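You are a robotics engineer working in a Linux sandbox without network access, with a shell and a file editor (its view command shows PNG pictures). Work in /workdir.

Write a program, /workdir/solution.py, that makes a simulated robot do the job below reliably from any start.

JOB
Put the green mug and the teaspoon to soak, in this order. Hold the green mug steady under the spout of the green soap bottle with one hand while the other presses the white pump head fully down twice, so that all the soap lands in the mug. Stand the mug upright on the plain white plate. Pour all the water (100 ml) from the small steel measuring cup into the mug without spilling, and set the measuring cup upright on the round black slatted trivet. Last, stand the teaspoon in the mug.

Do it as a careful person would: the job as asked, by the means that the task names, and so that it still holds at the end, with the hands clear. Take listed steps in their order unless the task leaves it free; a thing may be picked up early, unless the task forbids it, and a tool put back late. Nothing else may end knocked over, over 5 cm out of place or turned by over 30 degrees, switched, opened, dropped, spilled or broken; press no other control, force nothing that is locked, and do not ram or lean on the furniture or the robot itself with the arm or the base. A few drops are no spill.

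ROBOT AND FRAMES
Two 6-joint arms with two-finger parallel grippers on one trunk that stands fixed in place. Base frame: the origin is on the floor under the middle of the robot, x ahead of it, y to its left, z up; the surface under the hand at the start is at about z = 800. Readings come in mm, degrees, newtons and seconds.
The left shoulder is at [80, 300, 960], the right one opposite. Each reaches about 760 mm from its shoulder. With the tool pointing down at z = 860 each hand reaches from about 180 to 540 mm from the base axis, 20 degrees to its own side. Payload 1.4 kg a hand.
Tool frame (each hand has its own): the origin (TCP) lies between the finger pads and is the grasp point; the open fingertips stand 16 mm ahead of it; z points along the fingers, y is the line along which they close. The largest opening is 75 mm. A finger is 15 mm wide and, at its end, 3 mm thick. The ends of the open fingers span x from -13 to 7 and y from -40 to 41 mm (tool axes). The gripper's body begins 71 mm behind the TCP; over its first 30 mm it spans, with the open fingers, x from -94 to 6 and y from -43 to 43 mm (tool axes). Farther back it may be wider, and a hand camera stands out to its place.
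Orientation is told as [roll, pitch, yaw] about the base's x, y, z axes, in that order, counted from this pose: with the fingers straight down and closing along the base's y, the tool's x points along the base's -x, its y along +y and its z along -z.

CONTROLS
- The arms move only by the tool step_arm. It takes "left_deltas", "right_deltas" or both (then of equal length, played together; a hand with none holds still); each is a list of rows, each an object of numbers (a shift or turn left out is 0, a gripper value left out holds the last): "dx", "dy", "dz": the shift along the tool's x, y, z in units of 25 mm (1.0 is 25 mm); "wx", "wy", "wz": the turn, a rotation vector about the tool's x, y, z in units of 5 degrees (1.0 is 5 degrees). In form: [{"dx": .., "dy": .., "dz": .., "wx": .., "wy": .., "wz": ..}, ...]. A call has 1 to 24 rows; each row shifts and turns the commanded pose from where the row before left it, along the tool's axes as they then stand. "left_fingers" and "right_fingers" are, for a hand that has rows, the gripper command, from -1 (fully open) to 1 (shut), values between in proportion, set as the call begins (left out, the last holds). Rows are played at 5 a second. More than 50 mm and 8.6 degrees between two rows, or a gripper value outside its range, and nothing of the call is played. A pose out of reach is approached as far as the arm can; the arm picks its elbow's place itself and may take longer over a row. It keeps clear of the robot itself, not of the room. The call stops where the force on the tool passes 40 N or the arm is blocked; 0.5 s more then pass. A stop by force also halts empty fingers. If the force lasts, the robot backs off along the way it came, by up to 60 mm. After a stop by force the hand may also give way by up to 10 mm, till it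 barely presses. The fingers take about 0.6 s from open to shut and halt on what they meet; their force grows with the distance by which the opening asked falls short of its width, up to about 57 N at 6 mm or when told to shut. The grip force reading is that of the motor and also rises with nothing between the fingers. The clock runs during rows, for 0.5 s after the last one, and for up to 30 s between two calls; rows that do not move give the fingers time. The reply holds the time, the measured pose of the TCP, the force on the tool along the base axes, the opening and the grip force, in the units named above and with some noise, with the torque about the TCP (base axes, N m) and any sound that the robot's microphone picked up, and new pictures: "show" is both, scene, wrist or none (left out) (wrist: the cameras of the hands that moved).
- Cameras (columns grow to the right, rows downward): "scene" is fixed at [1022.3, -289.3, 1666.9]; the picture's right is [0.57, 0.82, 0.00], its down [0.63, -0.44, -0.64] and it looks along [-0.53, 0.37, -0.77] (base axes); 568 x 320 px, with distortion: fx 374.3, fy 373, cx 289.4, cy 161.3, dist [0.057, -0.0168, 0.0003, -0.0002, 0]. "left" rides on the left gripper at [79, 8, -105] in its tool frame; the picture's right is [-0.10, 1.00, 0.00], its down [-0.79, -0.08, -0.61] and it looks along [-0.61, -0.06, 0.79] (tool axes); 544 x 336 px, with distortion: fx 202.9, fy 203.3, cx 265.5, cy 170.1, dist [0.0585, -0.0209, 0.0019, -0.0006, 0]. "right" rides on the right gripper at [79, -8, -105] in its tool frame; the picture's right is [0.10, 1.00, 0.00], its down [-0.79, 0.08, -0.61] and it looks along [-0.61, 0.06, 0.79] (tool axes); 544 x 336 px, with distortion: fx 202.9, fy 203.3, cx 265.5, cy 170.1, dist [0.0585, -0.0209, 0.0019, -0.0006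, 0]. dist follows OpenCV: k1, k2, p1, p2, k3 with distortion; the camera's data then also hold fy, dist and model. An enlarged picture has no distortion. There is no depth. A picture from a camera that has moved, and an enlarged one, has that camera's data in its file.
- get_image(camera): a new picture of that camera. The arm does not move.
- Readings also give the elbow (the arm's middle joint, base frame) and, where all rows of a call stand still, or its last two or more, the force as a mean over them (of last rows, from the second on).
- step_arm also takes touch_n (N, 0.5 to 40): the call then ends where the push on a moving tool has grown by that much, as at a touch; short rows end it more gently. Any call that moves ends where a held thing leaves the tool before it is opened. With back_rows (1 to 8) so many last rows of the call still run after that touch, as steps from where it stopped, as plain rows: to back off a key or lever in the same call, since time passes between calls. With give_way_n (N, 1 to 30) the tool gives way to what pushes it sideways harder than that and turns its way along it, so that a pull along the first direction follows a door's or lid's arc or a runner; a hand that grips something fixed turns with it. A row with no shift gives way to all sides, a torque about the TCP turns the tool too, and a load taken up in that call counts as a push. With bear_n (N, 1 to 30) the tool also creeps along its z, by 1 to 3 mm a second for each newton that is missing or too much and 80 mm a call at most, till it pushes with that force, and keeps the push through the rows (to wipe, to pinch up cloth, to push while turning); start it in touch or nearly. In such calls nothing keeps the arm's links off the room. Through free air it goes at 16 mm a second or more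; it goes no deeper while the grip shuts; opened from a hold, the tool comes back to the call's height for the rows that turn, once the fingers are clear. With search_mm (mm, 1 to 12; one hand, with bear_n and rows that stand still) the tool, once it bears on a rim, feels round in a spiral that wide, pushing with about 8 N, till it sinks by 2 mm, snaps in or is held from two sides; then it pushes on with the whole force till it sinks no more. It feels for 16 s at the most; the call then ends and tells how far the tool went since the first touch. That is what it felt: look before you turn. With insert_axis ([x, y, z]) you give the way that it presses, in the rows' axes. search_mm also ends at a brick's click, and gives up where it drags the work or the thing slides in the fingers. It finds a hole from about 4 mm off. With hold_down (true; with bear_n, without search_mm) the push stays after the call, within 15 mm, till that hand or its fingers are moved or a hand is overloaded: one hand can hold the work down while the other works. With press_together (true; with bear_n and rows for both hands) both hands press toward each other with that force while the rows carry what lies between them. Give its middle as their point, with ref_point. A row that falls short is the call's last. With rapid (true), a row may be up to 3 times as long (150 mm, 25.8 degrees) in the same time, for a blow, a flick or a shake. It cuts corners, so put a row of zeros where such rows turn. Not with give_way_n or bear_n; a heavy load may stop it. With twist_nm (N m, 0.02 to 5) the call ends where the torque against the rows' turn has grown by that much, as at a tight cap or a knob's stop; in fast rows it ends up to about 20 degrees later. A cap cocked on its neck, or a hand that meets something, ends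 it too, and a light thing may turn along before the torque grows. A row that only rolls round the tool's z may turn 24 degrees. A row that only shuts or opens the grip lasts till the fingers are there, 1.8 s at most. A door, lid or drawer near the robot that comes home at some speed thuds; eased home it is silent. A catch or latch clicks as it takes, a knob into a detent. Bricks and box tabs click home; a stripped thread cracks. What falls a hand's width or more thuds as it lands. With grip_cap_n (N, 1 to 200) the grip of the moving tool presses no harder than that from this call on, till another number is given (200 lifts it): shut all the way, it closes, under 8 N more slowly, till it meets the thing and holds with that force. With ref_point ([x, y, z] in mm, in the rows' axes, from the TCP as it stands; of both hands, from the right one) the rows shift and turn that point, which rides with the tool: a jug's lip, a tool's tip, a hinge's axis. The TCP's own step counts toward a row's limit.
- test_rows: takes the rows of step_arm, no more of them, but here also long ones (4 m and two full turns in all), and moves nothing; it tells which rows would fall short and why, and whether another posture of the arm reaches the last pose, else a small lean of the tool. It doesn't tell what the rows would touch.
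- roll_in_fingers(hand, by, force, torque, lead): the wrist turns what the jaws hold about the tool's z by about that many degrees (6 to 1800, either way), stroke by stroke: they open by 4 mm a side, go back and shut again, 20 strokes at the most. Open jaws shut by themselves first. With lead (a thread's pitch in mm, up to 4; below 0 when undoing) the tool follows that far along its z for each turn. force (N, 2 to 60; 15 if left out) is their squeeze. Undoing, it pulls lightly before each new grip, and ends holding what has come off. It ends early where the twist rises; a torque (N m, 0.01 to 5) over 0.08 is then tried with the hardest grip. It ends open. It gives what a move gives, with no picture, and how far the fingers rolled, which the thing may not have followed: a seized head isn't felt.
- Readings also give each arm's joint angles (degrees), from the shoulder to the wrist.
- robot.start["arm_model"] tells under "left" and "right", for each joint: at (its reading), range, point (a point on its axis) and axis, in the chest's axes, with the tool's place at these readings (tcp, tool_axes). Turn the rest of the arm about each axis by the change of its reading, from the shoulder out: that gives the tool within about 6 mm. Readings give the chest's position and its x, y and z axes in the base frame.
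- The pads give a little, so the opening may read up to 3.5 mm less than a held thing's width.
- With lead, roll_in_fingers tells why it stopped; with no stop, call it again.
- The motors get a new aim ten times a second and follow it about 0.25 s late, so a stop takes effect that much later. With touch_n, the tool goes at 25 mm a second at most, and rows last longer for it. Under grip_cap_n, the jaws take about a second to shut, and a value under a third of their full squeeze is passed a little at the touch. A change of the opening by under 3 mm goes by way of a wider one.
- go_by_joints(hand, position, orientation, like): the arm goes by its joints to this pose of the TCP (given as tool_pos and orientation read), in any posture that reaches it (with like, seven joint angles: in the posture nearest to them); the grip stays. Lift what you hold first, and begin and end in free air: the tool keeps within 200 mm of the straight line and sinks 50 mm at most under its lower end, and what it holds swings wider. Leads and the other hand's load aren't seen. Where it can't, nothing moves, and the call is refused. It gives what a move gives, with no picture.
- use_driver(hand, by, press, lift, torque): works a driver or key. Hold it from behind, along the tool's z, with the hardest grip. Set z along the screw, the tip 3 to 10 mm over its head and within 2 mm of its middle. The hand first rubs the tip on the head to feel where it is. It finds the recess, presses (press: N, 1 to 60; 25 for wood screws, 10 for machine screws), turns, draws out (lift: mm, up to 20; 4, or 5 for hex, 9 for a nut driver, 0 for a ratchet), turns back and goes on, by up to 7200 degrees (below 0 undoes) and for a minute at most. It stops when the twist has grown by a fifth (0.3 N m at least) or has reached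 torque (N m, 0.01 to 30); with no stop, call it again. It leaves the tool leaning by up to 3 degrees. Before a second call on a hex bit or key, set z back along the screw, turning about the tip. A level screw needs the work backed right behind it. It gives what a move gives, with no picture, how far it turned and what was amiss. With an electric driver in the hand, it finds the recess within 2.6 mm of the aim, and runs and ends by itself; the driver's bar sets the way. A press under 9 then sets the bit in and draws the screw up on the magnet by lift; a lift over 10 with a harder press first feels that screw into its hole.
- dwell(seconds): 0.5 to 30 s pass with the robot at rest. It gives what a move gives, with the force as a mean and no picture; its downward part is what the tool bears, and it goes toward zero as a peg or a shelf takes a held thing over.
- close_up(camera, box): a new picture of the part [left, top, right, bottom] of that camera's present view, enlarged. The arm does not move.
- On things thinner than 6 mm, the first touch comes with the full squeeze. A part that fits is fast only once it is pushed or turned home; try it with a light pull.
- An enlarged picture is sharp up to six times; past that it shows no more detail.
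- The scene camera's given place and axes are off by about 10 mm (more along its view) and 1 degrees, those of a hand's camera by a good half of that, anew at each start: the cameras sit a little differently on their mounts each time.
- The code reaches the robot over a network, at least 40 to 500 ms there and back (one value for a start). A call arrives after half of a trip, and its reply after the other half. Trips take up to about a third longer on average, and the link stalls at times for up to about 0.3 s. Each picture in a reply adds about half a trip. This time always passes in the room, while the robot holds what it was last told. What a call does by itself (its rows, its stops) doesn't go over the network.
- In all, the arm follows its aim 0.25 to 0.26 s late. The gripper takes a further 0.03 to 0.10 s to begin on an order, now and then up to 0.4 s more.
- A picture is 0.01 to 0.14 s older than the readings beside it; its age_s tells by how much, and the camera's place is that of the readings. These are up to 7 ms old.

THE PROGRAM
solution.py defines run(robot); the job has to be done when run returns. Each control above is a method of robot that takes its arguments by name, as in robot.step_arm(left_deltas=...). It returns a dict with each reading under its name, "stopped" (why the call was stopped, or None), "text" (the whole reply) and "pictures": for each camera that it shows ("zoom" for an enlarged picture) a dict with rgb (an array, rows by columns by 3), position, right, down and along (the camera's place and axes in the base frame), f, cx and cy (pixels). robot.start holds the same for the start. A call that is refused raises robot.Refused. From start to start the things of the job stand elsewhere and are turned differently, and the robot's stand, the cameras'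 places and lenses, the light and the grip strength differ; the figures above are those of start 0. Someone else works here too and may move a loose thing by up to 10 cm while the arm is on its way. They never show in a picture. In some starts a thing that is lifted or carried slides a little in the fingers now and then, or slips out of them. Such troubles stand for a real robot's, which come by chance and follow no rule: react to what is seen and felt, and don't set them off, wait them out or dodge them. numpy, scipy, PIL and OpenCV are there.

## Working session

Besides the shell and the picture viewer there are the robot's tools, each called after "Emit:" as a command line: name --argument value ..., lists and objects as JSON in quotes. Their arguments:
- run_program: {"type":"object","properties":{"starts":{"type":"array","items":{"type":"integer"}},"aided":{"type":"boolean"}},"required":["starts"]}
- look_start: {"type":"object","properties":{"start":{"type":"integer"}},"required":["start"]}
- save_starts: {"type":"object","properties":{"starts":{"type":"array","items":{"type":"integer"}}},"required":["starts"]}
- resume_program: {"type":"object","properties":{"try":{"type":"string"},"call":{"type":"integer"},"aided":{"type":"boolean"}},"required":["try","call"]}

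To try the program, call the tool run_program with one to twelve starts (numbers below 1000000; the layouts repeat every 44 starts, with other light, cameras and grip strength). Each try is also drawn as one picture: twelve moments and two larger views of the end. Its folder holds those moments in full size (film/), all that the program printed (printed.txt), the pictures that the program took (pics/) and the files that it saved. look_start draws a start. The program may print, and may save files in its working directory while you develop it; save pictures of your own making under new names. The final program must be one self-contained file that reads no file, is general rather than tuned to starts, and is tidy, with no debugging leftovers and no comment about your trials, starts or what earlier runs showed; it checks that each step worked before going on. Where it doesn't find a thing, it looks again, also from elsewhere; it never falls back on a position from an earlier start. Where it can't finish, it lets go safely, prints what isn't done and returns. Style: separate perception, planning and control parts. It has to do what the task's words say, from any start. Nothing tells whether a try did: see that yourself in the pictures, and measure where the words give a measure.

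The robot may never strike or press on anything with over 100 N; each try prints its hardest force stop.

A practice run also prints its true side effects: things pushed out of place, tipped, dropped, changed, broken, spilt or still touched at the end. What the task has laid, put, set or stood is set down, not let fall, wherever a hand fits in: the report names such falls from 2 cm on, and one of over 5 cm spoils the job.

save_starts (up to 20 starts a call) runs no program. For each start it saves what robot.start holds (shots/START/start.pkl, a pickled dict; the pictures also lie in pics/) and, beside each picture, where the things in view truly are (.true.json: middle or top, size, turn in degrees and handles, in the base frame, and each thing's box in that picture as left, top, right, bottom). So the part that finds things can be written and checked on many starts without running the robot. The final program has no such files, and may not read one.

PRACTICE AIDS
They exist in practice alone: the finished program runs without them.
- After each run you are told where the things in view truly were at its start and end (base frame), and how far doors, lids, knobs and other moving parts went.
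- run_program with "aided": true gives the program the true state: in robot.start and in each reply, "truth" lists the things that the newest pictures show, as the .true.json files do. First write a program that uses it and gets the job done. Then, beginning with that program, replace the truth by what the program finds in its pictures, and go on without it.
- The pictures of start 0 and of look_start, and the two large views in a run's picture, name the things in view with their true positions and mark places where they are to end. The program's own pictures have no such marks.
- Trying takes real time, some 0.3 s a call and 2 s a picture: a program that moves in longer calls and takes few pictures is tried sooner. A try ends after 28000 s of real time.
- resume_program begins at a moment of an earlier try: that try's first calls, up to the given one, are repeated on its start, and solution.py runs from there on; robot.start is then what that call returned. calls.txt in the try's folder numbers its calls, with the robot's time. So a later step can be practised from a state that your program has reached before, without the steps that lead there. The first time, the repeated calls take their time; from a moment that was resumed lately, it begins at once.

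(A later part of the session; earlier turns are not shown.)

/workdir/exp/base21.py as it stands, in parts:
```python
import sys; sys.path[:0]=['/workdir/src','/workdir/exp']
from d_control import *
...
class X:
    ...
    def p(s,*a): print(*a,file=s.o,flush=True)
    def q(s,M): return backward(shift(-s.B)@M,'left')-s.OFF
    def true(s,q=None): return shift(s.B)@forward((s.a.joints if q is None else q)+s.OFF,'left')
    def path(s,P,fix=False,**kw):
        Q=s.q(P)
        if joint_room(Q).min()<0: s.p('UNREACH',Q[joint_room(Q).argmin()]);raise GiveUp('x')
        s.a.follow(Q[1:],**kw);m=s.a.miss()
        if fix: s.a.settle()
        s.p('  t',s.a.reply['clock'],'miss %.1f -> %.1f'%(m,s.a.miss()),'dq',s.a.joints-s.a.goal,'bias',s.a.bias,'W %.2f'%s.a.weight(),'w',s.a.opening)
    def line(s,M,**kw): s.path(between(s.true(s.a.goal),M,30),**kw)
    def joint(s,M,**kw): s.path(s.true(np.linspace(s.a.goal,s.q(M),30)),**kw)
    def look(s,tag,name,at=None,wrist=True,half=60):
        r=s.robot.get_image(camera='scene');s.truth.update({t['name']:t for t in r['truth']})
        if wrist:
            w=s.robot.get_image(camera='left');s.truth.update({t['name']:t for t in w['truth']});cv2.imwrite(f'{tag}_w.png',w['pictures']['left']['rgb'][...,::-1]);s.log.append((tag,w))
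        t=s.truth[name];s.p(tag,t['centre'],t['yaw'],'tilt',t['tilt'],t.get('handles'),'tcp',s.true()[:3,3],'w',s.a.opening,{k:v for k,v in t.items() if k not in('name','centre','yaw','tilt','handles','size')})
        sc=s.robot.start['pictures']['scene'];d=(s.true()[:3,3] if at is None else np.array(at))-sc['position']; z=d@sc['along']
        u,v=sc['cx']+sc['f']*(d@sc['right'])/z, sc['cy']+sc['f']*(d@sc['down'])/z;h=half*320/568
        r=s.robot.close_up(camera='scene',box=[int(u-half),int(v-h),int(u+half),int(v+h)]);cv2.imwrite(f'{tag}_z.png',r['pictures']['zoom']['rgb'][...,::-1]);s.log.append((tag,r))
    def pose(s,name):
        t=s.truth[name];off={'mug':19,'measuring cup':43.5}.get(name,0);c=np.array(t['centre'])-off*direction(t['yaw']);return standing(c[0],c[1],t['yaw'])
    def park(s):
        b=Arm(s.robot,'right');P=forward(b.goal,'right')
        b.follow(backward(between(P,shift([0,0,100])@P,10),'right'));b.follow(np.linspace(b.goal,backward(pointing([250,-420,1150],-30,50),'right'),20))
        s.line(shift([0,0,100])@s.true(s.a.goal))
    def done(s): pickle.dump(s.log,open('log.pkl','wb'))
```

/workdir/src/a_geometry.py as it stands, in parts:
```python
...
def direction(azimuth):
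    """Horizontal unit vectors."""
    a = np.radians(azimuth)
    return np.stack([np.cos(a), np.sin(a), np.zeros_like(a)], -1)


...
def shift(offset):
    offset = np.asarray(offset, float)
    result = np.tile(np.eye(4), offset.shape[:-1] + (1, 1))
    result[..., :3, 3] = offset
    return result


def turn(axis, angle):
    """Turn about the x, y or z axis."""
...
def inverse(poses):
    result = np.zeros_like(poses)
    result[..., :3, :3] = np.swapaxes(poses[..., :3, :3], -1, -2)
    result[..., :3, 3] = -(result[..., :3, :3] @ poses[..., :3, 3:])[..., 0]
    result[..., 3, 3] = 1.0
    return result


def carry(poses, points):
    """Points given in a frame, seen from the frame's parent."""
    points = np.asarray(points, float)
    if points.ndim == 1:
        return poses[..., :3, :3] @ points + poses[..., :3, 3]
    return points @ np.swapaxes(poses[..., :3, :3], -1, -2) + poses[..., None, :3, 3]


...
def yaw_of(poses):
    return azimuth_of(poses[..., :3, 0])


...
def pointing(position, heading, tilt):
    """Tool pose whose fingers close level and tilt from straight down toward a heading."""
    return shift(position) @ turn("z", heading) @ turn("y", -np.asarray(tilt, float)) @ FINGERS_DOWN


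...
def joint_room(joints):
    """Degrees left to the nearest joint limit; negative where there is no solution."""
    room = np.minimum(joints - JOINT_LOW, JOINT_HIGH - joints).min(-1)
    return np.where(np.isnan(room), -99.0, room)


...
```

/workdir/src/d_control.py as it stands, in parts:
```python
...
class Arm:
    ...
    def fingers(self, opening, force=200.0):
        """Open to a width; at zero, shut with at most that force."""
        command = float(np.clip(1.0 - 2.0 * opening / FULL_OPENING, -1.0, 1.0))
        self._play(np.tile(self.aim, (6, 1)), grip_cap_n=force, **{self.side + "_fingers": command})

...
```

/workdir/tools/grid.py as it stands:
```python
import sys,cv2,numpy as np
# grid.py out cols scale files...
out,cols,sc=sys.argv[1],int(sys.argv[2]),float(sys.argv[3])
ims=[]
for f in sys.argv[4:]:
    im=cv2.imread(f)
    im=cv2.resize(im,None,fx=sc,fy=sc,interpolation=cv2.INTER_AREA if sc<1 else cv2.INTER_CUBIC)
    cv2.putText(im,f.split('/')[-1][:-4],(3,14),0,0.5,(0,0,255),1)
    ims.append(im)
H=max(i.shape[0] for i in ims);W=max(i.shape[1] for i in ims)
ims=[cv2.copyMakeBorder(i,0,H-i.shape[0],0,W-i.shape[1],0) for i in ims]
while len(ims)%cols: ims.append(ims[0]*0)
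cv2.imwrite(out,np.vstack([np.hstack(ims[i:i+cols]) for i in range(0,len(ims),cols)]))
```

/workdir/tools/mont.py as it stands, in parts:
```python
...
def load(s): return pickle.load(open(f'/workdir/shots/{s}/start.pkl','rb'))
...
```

```bash
cd /workdir && cut -c1-170 runs/016_start21/res.txt | sed 's/{.*//' ; cd runs/016_start21; python ../../tools/grid.py ../../view/a.png 4 0.7 {w45,w60,h35}_{0_z,0_w,2_z,2_w}.png
```

```text
  t 7.6 miss 2.5 -> 2.5 dq [ 0.1  0.2  0.3 -0.  -0.1 -0.1] bias [0. 0. 0. 0. 0. 0.] W 0.63 w 75.1
  t 12.1 miss 2.0 -> 1.4 dq [ 0.1  0.1  0.2 -0.2 -0.2 -0.3] bias [-0.1  0.   0.  -0.2  0.   0. ] W 0.14 w 75.1
  t 17.0 miss 0.7 -> 0.7 dq [-0.1 -0.2  0.4 -0.4  0.3 -0.2] bias [-0.1  0.   0.  -0.2  0.   0. ] W -0.18 w 36.0
w45_0 [420.0, 62.0, 847.0] 97.0 tilt 0 [[413.0, 115.0, 855.0]] tcp [400.9  13.5 889.1] w 36.0 
closed 7.0 52.1 [-0.1 -0.1  0.2 -0.5  0.3 -0.5]
w45_1 [427.0, 61.0, 848.0] 92.0 tilt 1 [[426.0, 115.0, 855.0]] tcp [401.8  12.5 890. ] w 7.0 
  t 24.8 miss 2.8 -> 2.8 dq [-0.2  0.2  0.1  0.2  0.4 -0.4] bias [-0.1  0.   0.  -0.2  0.   0. ] W 3.29 w 6.8
  t 28.9 miss 3.3 -> 1.2 dq [ 0.1 -0.1 -0.  -0.1 -0.2  0.1] bias [-0.1 -0.2  0.  -0.2  0.   0. ] W 3.27 w 6.8
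w45_2 [425.0, 60.0, 896.0] 92.0 tilt 1 [[423.0, 114.0, 903.0]] tcp [401.7  12.7 940.1] w 6.8 
  t 32.8 miss 2.1 -> 2.1 dq [ 0.2 -0.5  0.5 -0.2 -0.3 -0.2] bias [-0.1 -0.2  0.  -0.2  0.   0. ] W 3.08 w 6.8
  t 35.3 miss 1.7 -> 1.7 dq [-0.1 -0.1  0.4 -0.1  0.2 -0. ] bias [-0.1 -0.2  0.  -0.2  0.   0. ] W 3.18 w 6.8
w45_3 [424.0, 62.0, 865.0] 92.0 tilt 1 [[422.0, 116.0, 872.0]] tcp [400.2  13.9 908. ] w 6.8 
  t 38.4 miss 2.6 -> 2.6 dq [ 0.1 -0.4 -0.   0.3 -0.2 -0.1] bias [-0.1 -0.2  0.  -0.2  0.   0. ] W 3.49 w 6.8
  t 40.3 miss 3.6 -> 3.6 dq [ 0.  -0.6 -0.   0.4 -0.1 -0.1] bias [0. 0. 0. 0. 0. 0.] W 0.11 w 6.8
w45_4 [426.0, 61.0, 848.0] 92.0 tilt 1 [[424.0, 115.0, 855.0]] tcp [400.7  13.1 890.7] w 6.8 
  t 46.1 miss 2.8 -> 2.8 dq [ 0.2  0.2  0.   0.2 -0.4 -0.2] bias [0. 0. 0. 0. 0. 0.] W 0.40 w 35.8
w45_5 [426.0, 59.0, 847.0] 92.0 tilt 0 [[424.0, 113.0, 855.0]] tcp [401.   14.2 956.5] w 35.8 
  t 51.2 miss 2.1 -> 0.3 dq [ 0.  -0.1  0.2 -0.2 -0.   0.1] bias [ 0.   0.   0.  -0.1  0.   0. ] W -0.06 w 35.8
  t 56.0 miss 2.0 -> 2.0 dq [-0.2 -0.1  0.5 -0.5  0.5  0.1] bias [ 0.   0.   0.  -0.1  0.   0. ] W -0.19 w 35.8
w60_0 [426.0, 59.0, 847.0] 92.0 tilt 0 [[424.0, 113.0, 855.0]] tcp [397.   16.8 885.7] w 35.8 
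closed 11.5 51.8 [-0.2 -0.   0.5 -0.8  0.6 -0. ]
w60_1 [424.0, 63.0, 848.0] 98.0 tilt 1 [[417.0, 116.0, 855.0]] tcp [397.8  16.7 886.1] w 11.5 
  t 63.9 miss 3.2 -> 3.2 dq [-0.1 -0.   0.3  0.1  0.4 -0. ] bias [ 0.   0.   0.  -0.1  0.   0. ] W 3.23 w 11.3
  t 67.8 miss 3.5 -> 0.8 dq [ 0.2  0.  -0.1  0.2 -0.3  0.1] bias [ 0.   0.  -0.6  0.6  0.   0. ] W 2.83 w 11.3
w60_2 [423.0, 62.0, 897.0] 97.0 tilt 1 [[417.0, 115.0, 904.0]] tcp [398.4  17.  936.6] w 11.3 
  t 71.5 miss 2.3 -> 2.3 dq [ 0.2 -0.1 -0.3  0.4 -0.4 -0. ] bias [ 0.   0.  -0.6  0.6  0.   0. ] W 2.82 w 11.3
  t 73.8 miss 1.1 -> 1.1 dq [ 0.1  0.2 -0.2  0.4  0.1  0.1] bias [ 0.   0.  -0.6  0.6  0.   0. ] W 2.98 w 11.3
w60_3 [424.0, 62.0, 867.0] 97.0 tilt 1 [[417.0, 115.0, 875.0]] tcp [398.7  16.7 906. ] w 11.3 
  t 76.9 miss 1.7 -> 1.7 dq [ 0.1 -0.1 -0.5  0.9 -0.  -0. ] bias [ 0.   0.  -0.6  0.6  0.   0. ] W 3.21 w 11.3
  t 79.0 miss 1.9 -> 1.9 dq [ 0.1 -0.4  0.2  0.1 -0.3 -0.1] bias [0. 0. 0. 0. 0. 0.] W -0.01 w 11.3
w60_4 [424.0, 62.0, 848.0] 97.0 tilt 1 [[418.0, 115.0, 855.0]] tcp [397.6  17.  886.6] w 11.3 
  t 84.9 miss 1.4 -> 1.4 dq [ 0.2 -0.1  0.3 -0.2 -0.5 -0.2] bias [0. 0. 0. 0. 0. 0.] W -0.11 w 36.4
w60_5 [425.0, 61.0, 847.0] 96.0 tilt 0 [[420.0, 114.0, 855.0]] tcp [397.8  17.4 956.4] w 36.4 
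  t 89.2 miss 1.2 -> 1.2 dq [ 0.1  0.1  0.2  0.  -0.1 -0.1] bias [0. 0. 0. 0. 0. 0.] W 0.14 w 36.4
  t 94.2 miss 0.6 -> 0.6 dq [ 0.1 -0.1  0.1  0.  -0.1  0.1] bias [0. 0. 0. 0. 0. 0.] W 0.05 w 44.3
h35_0 [425.0, 61.0, 847.0] 96.0 tilt 0 [[420.0, 114.0, 855.0]] tcp [419.8 106.1 868.1] w 44.3 
closed 13.7 52.3 [ 0.  -0.   0.1 -0.  -0.2 -0. ]
h35_1 [429.0, 60.0, 848.0] 95.0 tilt 1 [[424.0, 114.0, 856.0]] tcp [419.8 105.8 868. ] w 13.7 
  t 101.6 miss 3.1 -> 3.1 dq [ 0.1  0.3 -0.   0.5 -0.3 -0.5] bias [0. 0. 0. 0. 0. 0.] W 3.14 w 13.7
  t 105.3 miss 4.2 -> 1.1 dq [ 0.   0.1 -0.2  0.4 -0.1 -0. ] bias [ 0.  -0.2 -0.5  0.1  0.   0. ] W 3.35 w 13.7
h35_2 [428.0, 62.0, 897.0] 95.0 tilt 1 [[424.0, 115.0, 905.0]] tcp [419.2 105.8 917.8] w 13.7 
  t 108.9 miss 3.7 -> 3.7 dq [ 0.  -0.4 -0.1  0.4 -0.2  0.2] bias [ 0.  -0.2 -0.5  0.1  0.   0. ] W 2.98 w 13.7
  t 112.5 miss 2.4 -> 0.8 dq [ 0.  -0.  -0.1  0.1 -0.1 -0.3] bias [ 0.  -0.2 -0.5 -0.1 -0.2  0. ] W 3.44 w 13.7
h35_3 [430.0, 61.0, 868.0] 95.0 tilt 1 [[425.0, 114.0, 876.0]] tcp [420.7 105.8 888.8] w 13.7 
  t 115.3 miss 3.9 -> 3.9 dq [-0.  -0.5 -0.1  0.2 -0.2 -0.3] bias [ 0.  -0.2 -0.5 -0.1 -0.2  0. ] W 3.18 w 13.7
  t 117.3 miss 2.4 -> 2.4 dq [-0.  -0.4  0.2  0.2 -0.2 -0.4] bias [0. 0. 0. 0. 0. 0.] W -0.26 w 13.7
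h35_4 [429.0, 61.0, 848.0] 95.0 tilt 1 [[424.0, 115.0, 856.0]] tcp [419.1 105.4 868. ] w 13.7 
  t 123.0 miss 2.3 -> 2.3 dq [-0.   0.2  0.1 -0.  -0.3 -0.4] bias [0. 0. 0. 0. 0. 0.] W -0.13 w 43.7
h35_5 [428.0, 61.0, 847.0] 95.0 tilt 0 [[424.0, 114.0, 855.0]] tcp [419.7 105.2 935.8] w 43.7 
```

View /workdir/view/a.png

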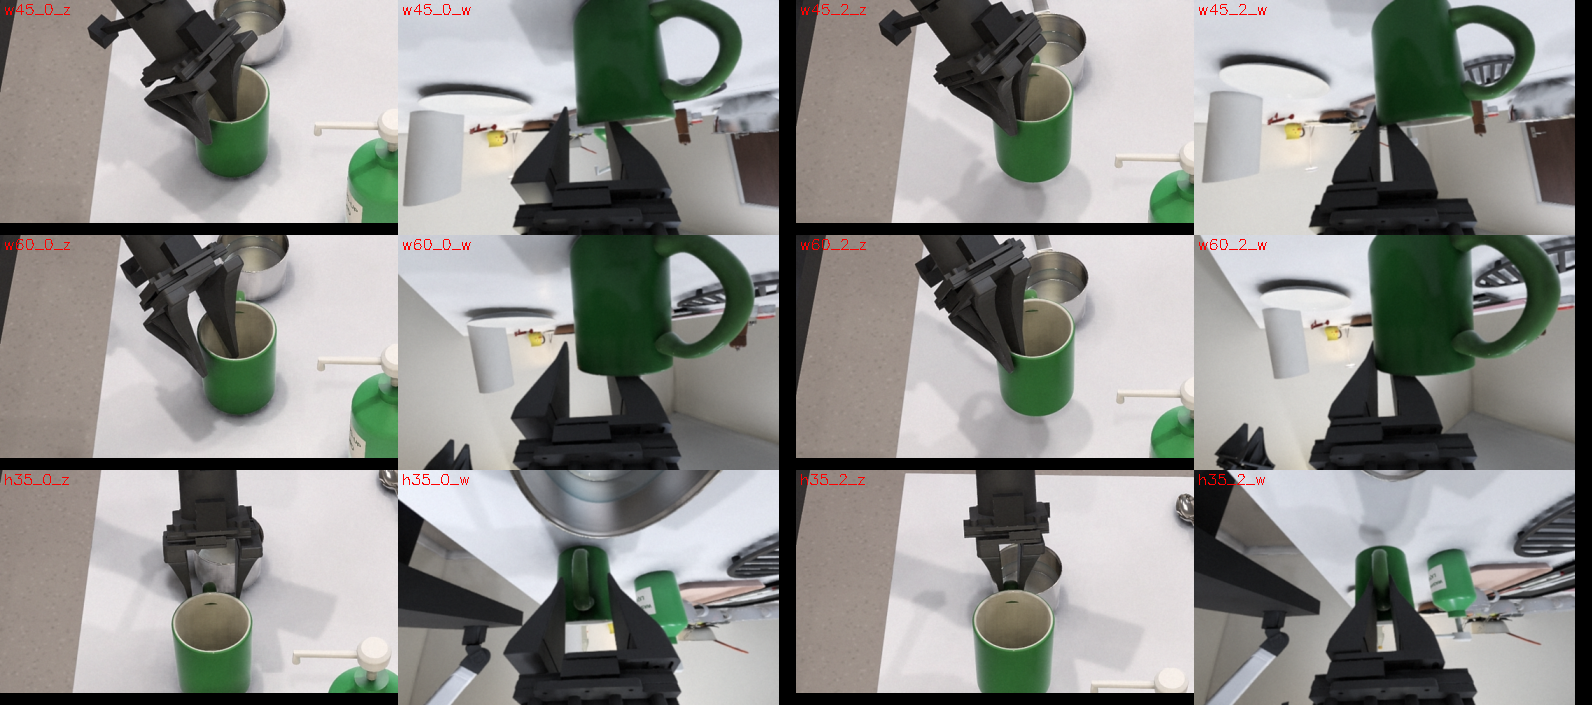

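```bash
cd /workdir && cat > solution.py <<'E'
import sys; sys.path[:0]=['/workdir/exp']
from base21 import *
def run(robot):
    x=X(robot);a=x.a;x.park();C='measuring cup'
    def pick(tag,name,M,opening,W,com):
        O=x.pose(name)
        x.joint(shift([0,0,80])@M,fix=True);a.fingers(opening)
        x.line(M,speed=.4,fix=True);x.look(tag+'0',name)
        a.fingers(0);x.p('closed',a.opening)
        a.load_point=carry(inverse(M)@O,com)
        x.line(shift([0,0,5])@M,speed=.3,load=W)
        x.line(shift([0,0,50])@M,speed=.3,fix=True);x.look(tag+'2',name)
        return inverse(M)@O
    def put(tag,name,M,opening):
        x.line(shift([0,0,20])@M,speed=.5);x.line(M,speed=.3);a.bias[:]=0;x.line(shift([0,0,-5])@M,speed=.3,load=0)
        a.fingers(opening);x.line(shift([0,0,80])@M,speed=.5);x.look(tag+'5',name,wrist=False)
    O=x.pose(C);h=yaw_of(O)+180;M=pointing(O[:3,3]-85*direction(h)+[0,0,50],h,40)
    pick('ch',C,M,44,1.8,[10,0,20]);put('ch',C,M,44)
    O=x.pose(C);M=pointing(O[:3,3]+38*direction(45)+[0,0,48],-45,45)
    H=pick('cw',C,M,36,1.8,[10,0,20])
    mug=x.pose('mug')[:3,3];lam=-135-yaw_of(O);lip=39*direction(lam)+[0,0,52]
    def P(th,al=-120):
        t=np.radians(th);z=95+12+min(52*np.cos(t),31/np.tan(t+1e-6)) if th<90 else 107
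        return shift(mug-10*direction(al)+[0,0,z])@turn('z',al)@turn('y',th)@turn('z',-lam)@shift(-lip)@inverse(H)
    x.line(shift([0,0,120])@M,speed=.5);x.line(P(0),speed=.5,fix=True)
    seq=lambda a0,a1:np.array([P(t) for t in np.linspace(a0,a1,20)])
    x.path(seq(0,30),speed=.4,fix=True);x.look('p30',C)
    for t0,t1,W in ((30,45,1.6),(45,60,1.2),(60,75,.9),(75,90,.8),(90,105,.8)):
        x.path(seq(t0,t1),speed=.2,load=W);x.look('p%d'%t1,C,wrist=t1==60,at=mug+[0,0,110])
    x.path(seq(105,0),speed=.6);x.line(shift([0,0,120])@M,speed=.5,fix=True);x.look('empty',C);put('cw',C,M,36)
    x.look('mug','mug',at=mug+[0,0,60],half=47,wrist=False)
    x.done()
E
```

```text
(no output)
```

Emit:
run_program --starts '[21]' --aided true

```text
start 21: the program crashed; ended at 95 s after 56 calls; force stops 0; side effects: measuring cup tipped; spilled 19 ml or g; measuring cup is still touched; something was spilt; picture: runs/017_start21/film.png
truly, at the start (base frame, mm): mug middle [420.0, 62.0, 847.0], turned 97.0 degrees; soap pump middle [569.0, -50.0, 965.0], slid to -0.0 (shut 0.0, open 13.0); side plate middle [417.0, -276.0, 810.0], turned -165.0 degrees; measuring cup middle [426.0, 239.0, 826.0], turned 103.0 degrees; trivet middle [751.0, 61.0, 809.0], turned 178.0 degrees; teaspoon middle [629.0, 291.0, 807.0], turned 102.0 degrees; kitchen roll middle [370.0, -500.0, 915.0], turned 90.0 degrees; soap bottle middle [580.0, -50.0, 866.0], turned 0.0 degrees; plastic cup middle [773.0, -274.0, 841.0], turned 65.0 degrees; measuring jug middle [780.0, 300.0, 872.0], turned 50.0 degrees; small tray middle [767.0, -224.0, 810.0], turned 90.0 degrees; frying pan middle [736.0, -466.0, 840.0], turned 109.0 degrees
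truly, at the end (base frame, mm): mug middle [420.0, 62.0, 847.0], turned 97.0 degrees; soap pump middle [569.0, -50.0, 965.0], slid to -0.0 (shut 0.0, open 13.0); side plate middle [417.0, -276.0, 810.0], turned -165.0 degrees; measuring cup middle [422.0, 100.0, 961.0], turned 149.0 degrees; trivet middle [751.0, 61.0, 809.0], turned 178.0 degrees; teaspoon middle [629.0, 291.0, 807.0], turned 102.0 degrees; soap bottle middle [580.0, -50.0, 866.0], turned 0.0 degrees; kitchen roll middle [370.0, -500.0, 915.0], turned 90.0 degrees; measuring jug middle [780.0, 300.0, 872.0], turned 50.0 degrees
truly, parts that move: soap pump slides from 0 (shut) to 13 (open) mm: -0 at the start, -0 to -0 on the way, -0 at the end
Traceback (most recent call last):
  File "solution.py", line 29, in run
    x.path(seq(t0,t1),speed=.2,load=W);x.look('p%d'%t1,C,wrist=t1==60,at=mug+[0,0,110])
    ~~~~~~^^^^^^^^^^^^^^^^^^^^^^^^^^^^
  File "/workdir/exp/base21.py", line 14, in path
    if joint_room(Q).min()<0: s.p('UNREACH',Q[joint_room(Q).argmin()]);raise GiveUp('x')
                                                                       ^^^^^^^^^^^^^^^^^
a_geometry.GiveUp: x
```

```bash
cd /workdir && cut -c1-200 runs/017_start21/res.txt ; cd runs/017_start21; python ../../tools/grid.py ../../view/a.png 4 0.7 {ch,cw}{0_z,0_w,2_z,2_w}.png p30_z.png p45_z.png p60_z.png p60_w.png
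```

```text
  t 7.6 miss 2.0 -> 2.0 dq [ 0.1  0.4 -0.   0.2 -0.1 -0.1] bias [0. 0. 0. 0. 0. 0.] W 0.10 w 75.1
  t 11.7 miss 1.7 -> 1.7 dq [ 0.2  0.1  0.1 -0.2 -0.1 -0. ] bias [0. 0. 0. 0. 0. 0.] W 0.07 w 75.1
  t 16.8 miss 0.6 -> 0.6 dq [ 0.2  0.2 -0.1  0.2 -0.3 -0.2] bias [0. 0. 0. 0. 0. 0.] W -0.39 w 43.9
ch0 [426.0, 239.0, 826.0] 103.0 tilt 0 [[415.0, 287.0, 850.0]] tcp [416.5 279.9 849.6] w 43.9 {'foot_top_z': [800.0, 852.0]}
closed 18.4
  t 22.5 miss 2.2 -> 2.2 dq [ 0.2  0.6 -0.3  0.6 -0.4 -0.5] bias [0. 0. 0. 0. 0. 0.] W 1.48 w 18.4
  t 26.3 miss 1.1 -> 1.9 dq [ 0.   0.1 -0.4  0.2 -0.1 -0.1] bias [ 0.  -0.5  0.  -0.4  0.   0.1] W 1.80 w 18.4
ch2 [434.0, 241.0, 878.0] 102.0 tilt 0 [[423.0, 288.0, 902.0]] tcp [418.1 279.6 901.3] w 18.4 {'foot_top_z': [852.0, 904.0]}
  t 29.7 miss 4.2 -> 4.2 dq [-0.  -0.2 -0.6  0.4 -0.  -0.1] bias [ 0.  -0.5  0.  -0.4  0.   0.1] W 1.72 w 18.4
  t 31.5 miss 3.8 -> 3.8 dq [-0.  -0.3 -0.4  0.3 -0.  -0. ] bias [ 0.  -0.5  0.  -0.4  0.   0.1] W 1.72 w 18.4
  t 33.4 miss 4.2 -> 4.2 dq [-0.  -0.5 -0.2  0.7 -0.1  0.2] bias [0. 0. 0. 0. 0. 0.] W -0.35 w 18.4
  t 38.5 miss 2.1 -> 2.1 dq [-0.   0.1  0.2  0.1 -0.1  0.2] bias [0. 0. 0. 0. 0. 0.] W 0.01 w 44.3
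ch5 [433.0, 240.0, 826.0] 103.0 tilt 0 [[422.0, 288.0, 850.0]] tcp [415.2 278.8 928.6] w 44.3 {'foot_top_z': [800.0, 852.0]}
  t 43.9 miss 2.2 -> 1.3 dq [-0.   0.1  0.1 -0.1 -0.1  0.2] bias [-0.1 -0.2  0.  -0.4  0.1  0.1] W 0.27 w 44.3
  t 48.8 miss 1.4 -> 1.4 dq [-0.1 -0.4  0.4 -0.6  0.1  0.4] bias [-0.1 -0.2  0.  -0.4  0.1  0.1] W -0.09 w 36.4
cw0 [433.0, 240.0, 826.0] 103.0 tilt 0 [[422.0, 288.0, 850.0]] tcp [469.9 224.1 849.5] w 36.4 {'foot_top_z': [800.0, 852.0]}
closed 4.9
  t 54.5 miss 2.1 -> 2.1 dq [-0.2  0.  -0.1 -0.1 -0.1  0.8] bias [-0.1 -0.2  0.  -0.4  0.1  0.1] W 1.71 w 4.7
  t 57.0 miss 1.5 -> 1.5 dq [-0.2  0.2 -0.1 -0.1  0.1  0.7] bias [-0.1 -0.2  0.  -0.4  0.1  0.1] W 2.05 w 4.7
cw2 [433.0, 233.0, 872.0] 120.0 tilt 4 [[408.0, 274.0, 896.0]] tcp [469.9 223.  897.5] w 4.7 {'foot_top_z': [843.0, 900.0]}
  t 61.1 miss 1.2 -> 1.2 dq [-0.1  0.  -0.1  0.1  0.1  0.7] bias [-0.1 -0.2  0.  -0.4  0.1  0.1] W 2.09 w 4.7
  t 64.2 miss 1.3 -> 1.3 dq [ 0.  -0.1 -0.1  0.1 -0.   0.2] bias [-0.1 -0.2  0.  -0.4  0.1  0.1] W 2.24 w 4.7
  t 68.1 miss 1.9 -> 1.9 dq [-0.1 -0.3  0.1 -0.3  0.2 -0.2] bias [-0.1 -0.2  0.  -0.4  0.1  0.1] W 1.85 w 4.7
p30 [433.0, 126.0, 952.0] 136.0 tilt 34 [[391.0, 148.0, 978.0]] tcp [461.6 111.2 989. ] w 4.7 {'foot_top_z': [898.0, 1006.0]}
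  t 73.5 miss 2.0 -> 2.0 dq [ 0.  -0.1 -0.2 -0.  -0.1 -0.1] bias [-0.1 -0.2  0.  -0.4  0.1  0.1] W 1.91 w 4.7
p45 [433.0, 124.0, 954.0] 138.0 tilt 49 [[388.0, 140.0, 979.0]] tcp [456.5 101.1 991.5] w 4.7 {'foot_top_z': [893.0, 1015.0]}
  t 78.2 miss 2.1 -> 2.1 dq [-0.1 -0.1 -0.3  0.4  0.3  0.3] bias [-0.1 -0.2  0.  -0.4  0.1  0.1] W 1.58 w 4.5
p60 [431.0, 118.0, 955.0] 142.0 tilt 64 [[382.0, 129.0, 977.0]] tcp [447.9  87.6 991.5] w 4.5 {'foot_top_z': [891.0, 1019.0]}
  t 84.3 miss 1.6 -> 1.6 dq [-0.1 -0.2 -0.   0.2  0.2  0.5] bias [-0.1 -0.2  0.  -0.4  0.1  0.1] W 1.42 w 4.3
p75 [427.0, 110.0, 958.0] 145.0 tilt 79 [[376.0, 117.0, 975.0]] tcp [438.4  72.3 990. ] w 4.3 {'foot_top_z': [896.0, 1020.0]}
  t 93.9 miss 2.3 -> 2.3 dq [ 0.1 -0.8  0.2  1.3  0.   1.3] bias [-0.1 -0.2  0.  -0.4  0.1  0.1] W 3.13 w 4.3
p90 [422.0, 100.0, 961.0] 149.0 tilt 94 [[369.0, 104.0, 971.0]] tcp [429.1  56.5 985.8] w 4.3 {'foot_top_z': [900.0, 1021.0]}
UNREACH [ -55.7   51.3  111.8  -95.8   67.9 -127.1]
```

View /workdir/view/a.png

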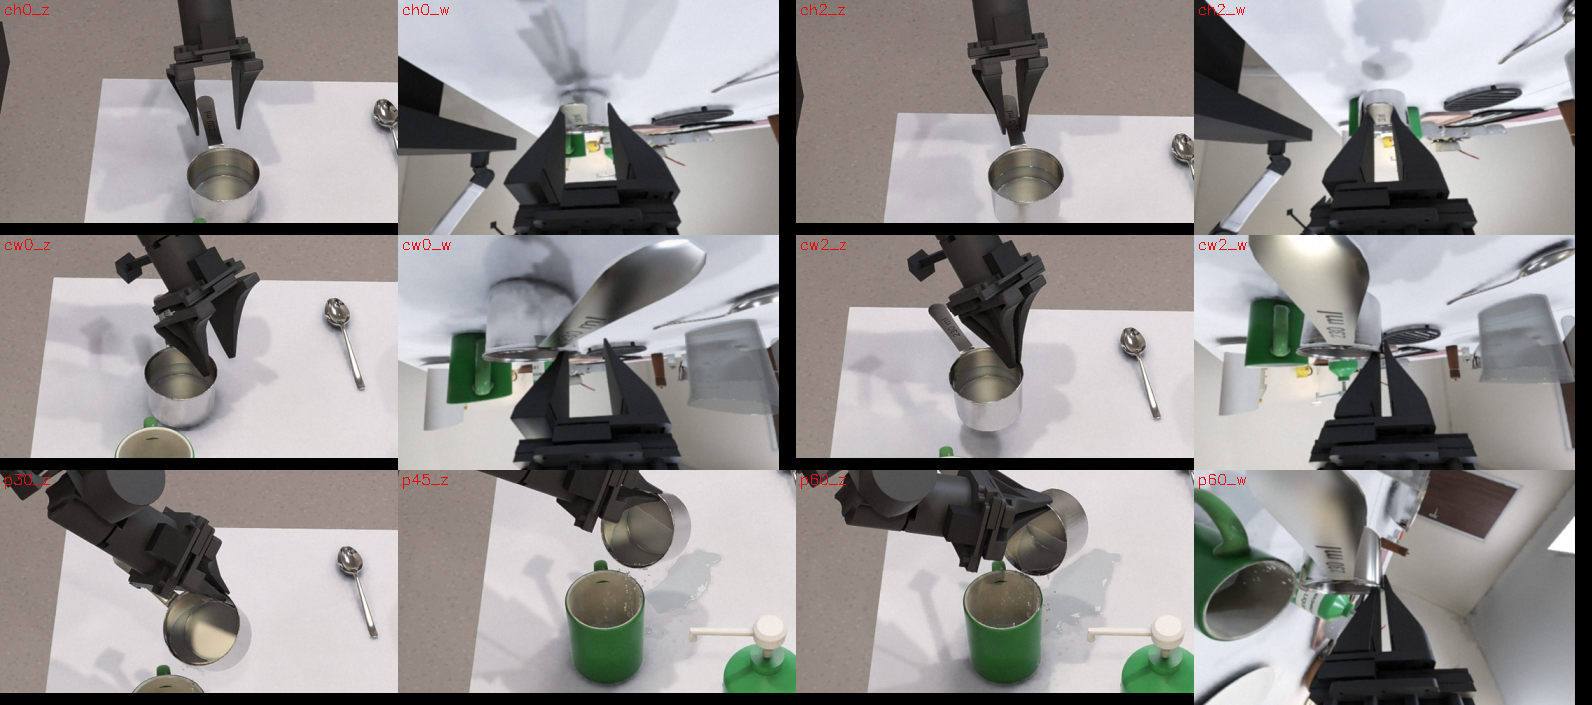

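```bash
cd /workdir/runs/017_start21; python ../../tools/grid.py ../../view/a.png 2 1.4 p45_z.png p60_z.png p75_z.png p90_z.png; python - <<'E'
import pickle
for tag,r in pickle.load(open('log.pkl','rb')):
    if 'left' in r['pictures'] and tag[0]=='p': print(tag,r['text'][:200],[t for t in r['truth'] if t['name'] in('mug','measuring cup')], list(r.keys()))
E
```

```text
Traceback (most recent call last):
  File "<stdin>", line 2, in <module>
FileNotFoundError: [Errno 2] No such file or directory: 'log.pkl'
```

View /workdir/view/a.png

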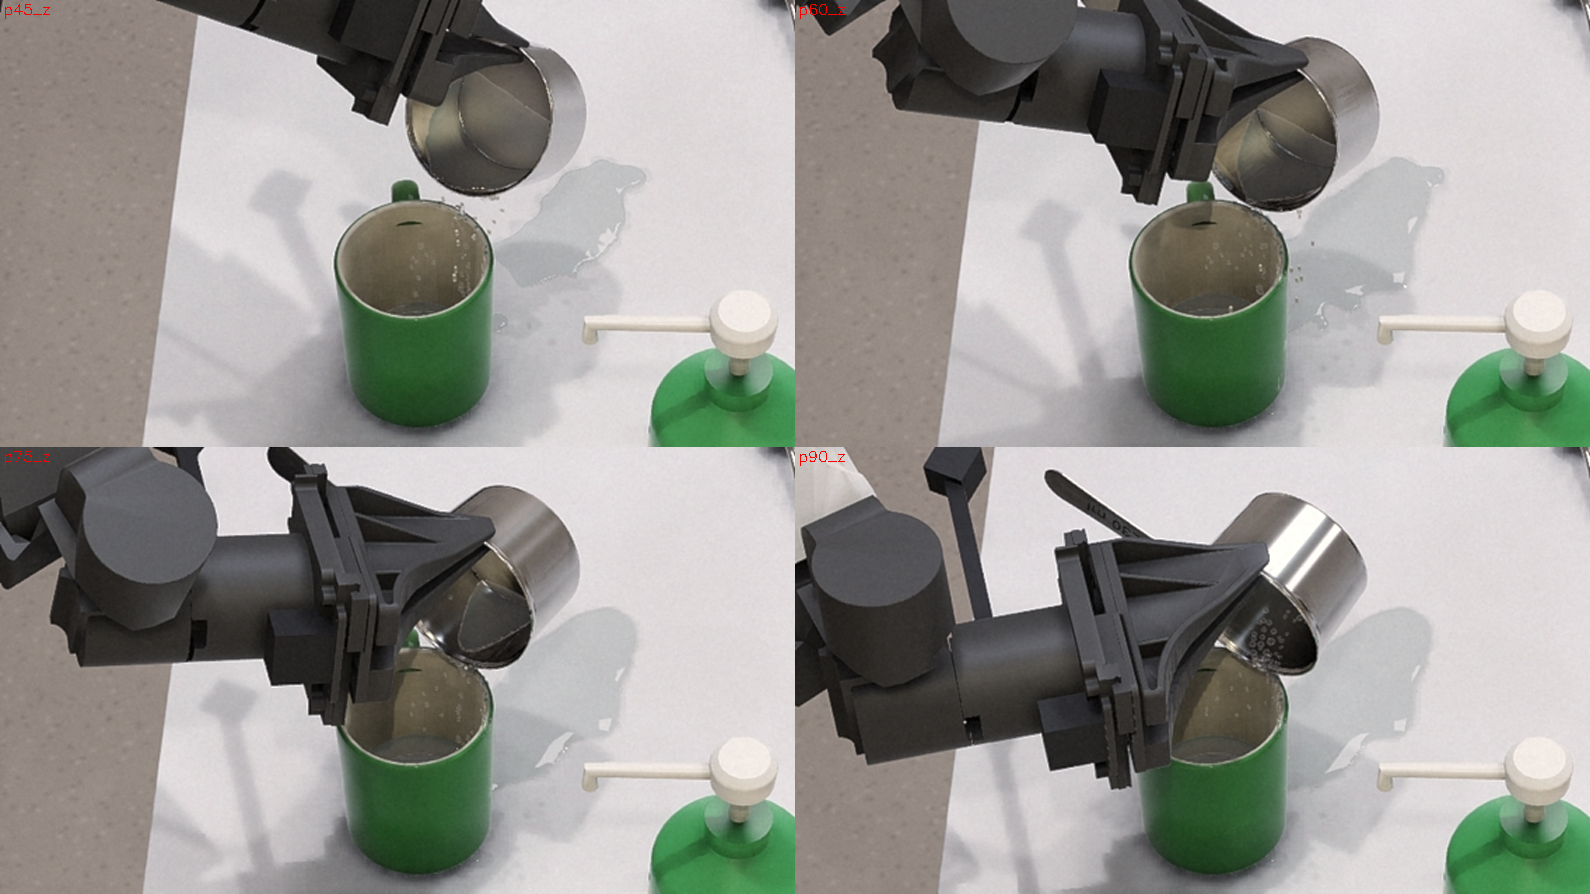

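```bash
cd /workdir && cat > exp/pour.py <<'E'
from base21 import *
C='measuring cup'
def prep(robot):
    x=X(robot);a=x.a;x.park()
    O=x.pose(C);h=yaw_of(O)+180;M=pointing(O[:3,3]-85*direction(h)+[0,0,48],h,40)
    x.joint(shift([0,0,80])@M,fix=True);a.fingers(44);x.line(M,speed=.4,fix=True);a.fingers(0);x.look('g',C,wrist=False)
    O=x.pose(C);H=inverse(x.true())@O;a.load_point=carry(H,[10,0,20])
    x.line(shift([0,0,5])@M,speed=.3,load=1.8);x.line(shift([0,0,140])@M,speed=.5)
    x.H=H;x.mug=x.pose('mug')[:3,3]
    best=max(((joint_room(x.q(seq(x,0,115,al,lam))).min(),al,lam) for al in range(-180,180,10) for lam in (-110,-90,90,110)));x.p(best)
    x.al,x.lam=best[1:];x.line(P(x,0),speed=.5);x.path(seq(x,0,25),speed=.3,fix=True);x.look('p25',C,at=x.mug+[0,0,110])
    pickle.dump(({k:v for k,v in a.__dict__.items() if k not in('robot','reply')},x.H,x.mug,x.al,x.lam,robot.start['pictures']['scene']),open('/workdir/exp/state.pkl','wb'))
    return x
def again(robot):
    robot.start.setdefault('truth',[]);st=pickle.load(open('/workdir/exp/state.pkl','rb'));robot.start['pictures']['scene']=st[5]
    x=X(robot);x.a.__dict__.update(st[0]);x.H,x.mug,x.al,x.lam=st[1:5];return x
def P(x,th,al=None,lam=None,ahead=0):
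    al=x.al if al is None else al;lam=x.lam if lam is None else lam
    t=np.radians(th);z=95+8+min(52*np.cos(t),(39+ahead)/np.tan(t+1e-6)) if th<90 else 103
    return shift(x.mug+ahead*direction(al)+[0,0,z])@turn('z',al)@turn('y',th)@turn('z',-lam)@shift(-39*direction(lam)-[0,0,52])@inverse(x.H)
def seq(x,a0,a1,al=None,lam=None,**kw): return np.array([P(x,t,al,lam,**kw) for t in np.linspace(a0,a1,24)])
E
cat > solution.py <<'E'
import sys; sys.path[:0]=['/workdir/exp']
from pour import *
def run(robot):
    x=prep(robot)
    for t0,t1,W in ((25,42,1.7),(42,50,1.5),(50,65,1.2),(65,90,.9),(90,112,.8)):
        x.path(seq(x,t0,t1),speed=.2,load=W);x.look('p%d'%t1,C,wrist=False,at=x.mug+[0,0,80])
    robot.dwell(seconds=2);x.look('end',C,at=x.mug+[0,0,80])
    x.path(seq(x,112,0),speed=.6);x.look('empty',C,half=47)
E
```

```text
(no output)
```

Emit:
run_program --starts '[21]' --aided true

```text
start 21: the program crashed; ended at 68 s after 31 calls; force stops 0; side effects: measuring cup tipped; spilled 16 ml or g; measuring cup is still touched; something was spilt; picture: runs/018_start21/film.png
truly, at the start (base frame, mm): mug middle [420.0, 62.0, 847.0], turned 97.0 degrees; soap pump middle [569.0, -50.0, 965.0], slid to -0.0 (shut 0.0, open 13.0); side plate middle [417.0, -276.0, 810.0], turned -165.0 degrees; measuring cup middle [426.0, 239.0, 826.0], turned 103.0 degrees; trivet middle [751.0, 61.0, 809.0], turned 178.0 degrees; teaspoon middle [629.0, 291.0, 807.0], turned 102.0 degrees; kitchen roll middle [370.0, -500.0, 915.0], turned 90.0 degrees; soap bottle middle [580.0, -50.0, 866.0], turned 0.0 degrees; plastic cup middle [773.0, -274.0, 841.0], turned 65.0 degrees; measuring jug middle [780.0, 300.0, 872.0], turned 50.0 degrees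; small tray middle [767.0, -224.0, 810.0], turned 90.0 degrees; frying pan middle [736.0, -466.0, 840.0], turned 109.0 degrees
truly, at the end (base frame, mm): mug middle [420.0, 62.0, 847.0], turned 97.0 degrees; soap pump middle [569.0, -50.0, 965.0], slid to -0.0 (shut 0.0, open 13.0); side plate middle [417.0, -276.0, 810.0], turned -165.0 degrees; measuring cup middle [384.0, 23.0, 964.0], turned 169.0 degrees; trivet middle [751.0, 61.0, 809.0], turned 178.0 degrees; teaspoon middle [629.0, 291.0, 807.0], turned 102.0 degrees; kitchen roll middle [370.0, -500.0, 915.0], turned 90.0 degrees; soap bottle middle [580.0, -50.0, 866.0], turned 0.0 degrees
truly, parts that move: soap pump slides from 0 (shut) to 13 (open) mm: -0 at the start, -0 to -0 on the way, -0 at the end
Traceback (most recent call last):
  File "solution.py", line 6, in run
    x.path(seq(x,t0,t1),speed=.2,load=W);x.look('p%d'%t1,C,wrist=False,at=x.mug+[0,0,80])
    ~~~~~~^^^^^^^^^^^^^^^^^^^^^^^^^^^^^^
  File "/workdir/exp/base21.py", line 14, in path
    if joint_room(Q).min()<0: s.p('UNREACH',Q[joint_room(Q).argmin()]);raise GiveUp('x')
                                                                       ^^^^^^^^^^^^^^^^^
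a_geometry.GiveUp: x
```

```bash
cd /workdir && cut -c1-200 runs/018_start21/res.txt | tail -16; cd runs/018_start21; python ../../tools/grid.py ../../view/a.png 3 0.9 p25_z.png p42_z.png p50_z.png p65_z.png p90_z.png p25_w.png; cat calls.txt | tail -18 | tr '\n' ';'
```

```text
g [433.0, 241.0, 826.0] 103.0 tilt 0 [[421.0, 288.0, 850.0]] tcp [415.9 279.6 847.4] w 18.2 {'foot_top_z': [800.0, 852.0]}
  t 21.9 miss 1.7 -> 1.7 dq [ 0.1  0.4 -0.4  0.7  0.  -0.3] bias [0. 0. 0. 0. 0. 0.] W 1.89 w 18.2
  t 25.1 miss 1.7 -> 1.7 dq [ 0.1  0.1  0.2  0.  -0.  -0.3] bias [0. 0. 0. 0. 0. 0.] W 1.86 w 18.2
(np.float64(-18.146294731363554), 80, -110)
  t 38.2 miss 1.4 -> 1.4 dq [-0.1 -0.1 -0.   0.3  0.1  0.2] bias [0. 0. 0. 0. 0. 0.] W 1.83 w 18.2
  t 42.5 miss 1.5 -> 1.5 dq [ 0.1  0.3 -0.2  0.2  0.  -0.2] bias [0. 0. 0. 0. 0. 0.] W 2.04 w 18.2
p25 [376.0, -14.0, 946.0] -172.0 tilt 24 [[330.0, -11.0, 975.0]] tcp [334.5 -12.2 976.5] w 18.2 {'foot_top_z': [895.0, 997.0]}
  t 48.1 miss 0.6 -> 0.6 dq [ 0.1  0.2 -0.2  0.4 -0.2  0.2] bias [0. 0. 0. 0. 0. 0.] W 2.05 w 18.2
p42 [376.0, -11.0, 958.0] -175.0 tilt 42 [[332.0, 0.0, 988.0]] tcp [335.9  -1.6 988.3] w 18.2 {'foot_top_z': [895.0, 1021.0]}
  t 51.8 miss 0.4 -> 0.4 dq [ 0.2  0.   0.   0.  -0.4  0. ] bias [0. 0. 0. 0. 0. 0.] W 1.48 w 18.0
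p50 [377.0, -8.0, 962.0] -177.0 tilt 50 [[334.0, 8.0, 991.0]] tcp [337.5   5.7 990.8] w 18.0 {'foot_top_z': [895.0, 1029.0]}
  t 56.8 miss 1.2 -> 1.2 dq [ 0.  -0.1 -0.1  0.1  0.   0.2] bias [0. 0. 0. 0. 0. 0.] W 1.25 w 17.8
p65 [380.0, 1.0, 964.0] 179.0 tilt 65 [[338.0, 23.0, 989.0]] tcp [340.7  21.1 988.8] w 17.8 {'foot_top_z': [894.0, 1034.0]}
  t 67.3 miss 1.6 -> 1.6 dq [-0.1 -0.2  0.2 -0.1 -0.1  0.2] bias [0. 0. 0. 0. 0. 0.] W 0.78 w 17.8
p90 [384.0, 23.0, 964.0] 169.0 tilt 90 [[343.0, 55.0, 981.0]] tcp [344.5  51.7 979.7] w 17.8 {'foot_top_z': [899.0, 1029.0]}
UNREACH [-11.9  35.5 149.4 -97.8 -50.  124.1]
14 38.2 s step_arm;15 42.5 s step_arm;16 42.8 s get_image;17 43.4 s get_image;18 43.9 s close_up;19 48.1 s step_arm;20 48.5 s get_image;21 49.0 s close_up;22 51.8 s step_arm;23 52.1 s get_image;24 52.6 s close_up;25 56.8 s step_arm;26 57.2 s get_image;27 57.7 s close_up;28 62.6 s step_arm;29 67.3 s step_arm;30 67.6 s get_image;31 68.1 s close_up;
```

View /workdir/view/a.png

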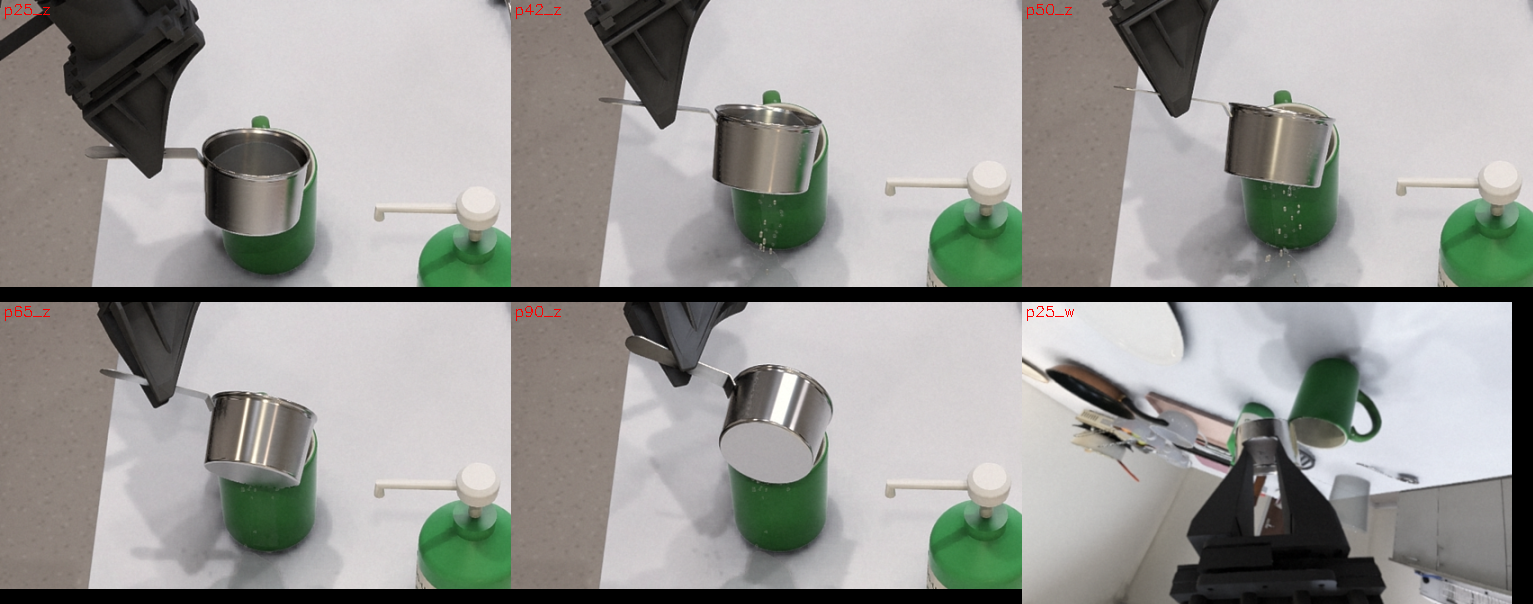

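```bash
cd /workdir && cat > solution.py <<'E'
import sys; sys.path[:0]=['/workdir/exp']
from pour import *
def run(robot):
    x=again(robot)
    x.path(seq(x,25,88),speed=1.0,load=0.8);x.look('p',C,wrist=False,at=x.mug+[0,0,80])
    robot.dwell(seconds=2)
    x.path(seq(x,88,0),speed=.6);x.look('empty',C,half=47,wrist=False,at=x.mug+[0,0,80])
E
```

```text
(no output)
```

Emit:
resume_program --try "018_start21" --call 18 --aided true

```text
start 21: the program ran to its end; ended at 61 s after 8 calls; force stops 0; side effects: measuring cup is still touched; picture: runs/019_start21/film.png
truly, at the start (base frame, mm): mug middle [420.0, 62.0, 847.0], turned 97.0 degrees; soap pump middle [569.0, -50.0, 965.0], slid to -0.0 (shut 0.0, open 13.0); side plate middle [417.0, -276.0, 810.0], turned -165.0 degrees; measuring cup middle [426.0, 239.0, 826.0], turned 103.0 degrees; trivet middle [751.0, 61.0, 809.0], turned 178.0 degrees; teaspoon middle [629.0, 291.0, 807.0], turned 102.0 degrees; kitchen roll middle [370.0, -500.0, 915.0], turned 90.0 degrees; soap bottle middle [580.0, -50.0, 866.0], turned 0.0 degrees; plastic cup middle [773.0, -274.0, 841.0], turned 65.0 degrees; measuring jug middle [780.0, 300.0, 872.0], turned 50.0 degrees; small tray middle [767.0, -224.0, 810.0], turned 90.0 degrees; frying pan middle [736.0, -466.0, 840.0], turned 109.0 degrees
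truly, at the end (base frame, mm): mug middle [420.0, 62.0, 847.0], turned 97.0 degrees; soap pump middle [569.0, -50.0, 965.0], slid to -0.0 (shut 0.0, open 13.0); side plate middle [417.0, -276.0, 810.0], turned -165.0 degrees; measuring cup middle [379.0, -6.0, 924.0], turned -170.0 degrees; trivet middle [751.0, 61.0, 809.0], turned 178.0 degrees; teaspoon middle [629.0, 291.0, 807.0], turned 102.0 degrees; soap bottle middle [580.0, -50.0, 866.0], turned 0.0 degrees; kitchen roll middle [370.0, -500.0, 915.0], turned 90.0 degrees
truly, parts that move: soap pump slides from 0 (shut) to 13 (open) mm: -0 at the start, -0 to -0 on the way, -0 at the end
```

```bash
cd /workdir && cut -c1-200 runs/019_start21/res.txt; cat runs/019_start21/calls.txt | tail -8 | tr '\n' ';'; cp runs/019_start21/p_z.png view/p1.png; cp runs/019_start21/empty_z.png view/p2.png; cat > solution.py <<'E'
import sys; sys.path[:0]=['/workdir/exp']
from pour import *
def run(robot):
    x=again(robot)
    def S(a0,a1): return np.array([P(x,t,ahead=np.interp(t,[25,40,60,90],[8,12,18,0])) for t in np.linspace(a0,a1,24)])
    x.line(S(25,26)[0],speed=.3)
    for t0,t1,W in ((25,42,1.7),(42,50,1.5),(50,65,1.2),(65,88,.9)):
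        x.path(S(t0,t1),speed=.2,load=W);x.look('p%d'%t1,C,wrist=False,at=x.mug+[0,0,80])
    x.path(S(88,0),speed=.6);x.look('empty',C,half=47,wrist=False,at=x.mug+[0,0,80])
E
```

```text
  t 47.9 miss 0.9 -> 0.9 dq [ 0.1  0.1 -0.   0.1 -0.2  0.1] bias [0. 0. 0. 0. 0. 0.] W 0.87 w 17.8
p [384.0, 21.0, 962.0] 170.0 tilt 88 [[344.0, 53.0, 980.0]] tcp [345.1  49.9 978.9] w 17.8 {'foot_top_z': [896.0, 1028.0]}
  t 59.9 miss 1.2 -> 1.2 dq [ 0.1 -0.4  0.6 -0.6 -0.2 -0.6] bias [0. 0. 0. 0. 0. 0.] W 0.71 w 17.8
empty [379.0, -6.0, 924.0] -170.0 tilt 0 [[331.0, -14.0, 948.0]] tcp [333.4 -16.7 950.6] w 17.8 {'foot_top_z': [897.0, 950.0]}
19 47.9 s step_arm;20 48.3 s get_image;21 48.8 s close_up;22 51.9 s dwell;23 55.9 s step_arm;24 59.9 s step_arm;25 60.3 s get_image;26 60.7 s close_up;
```

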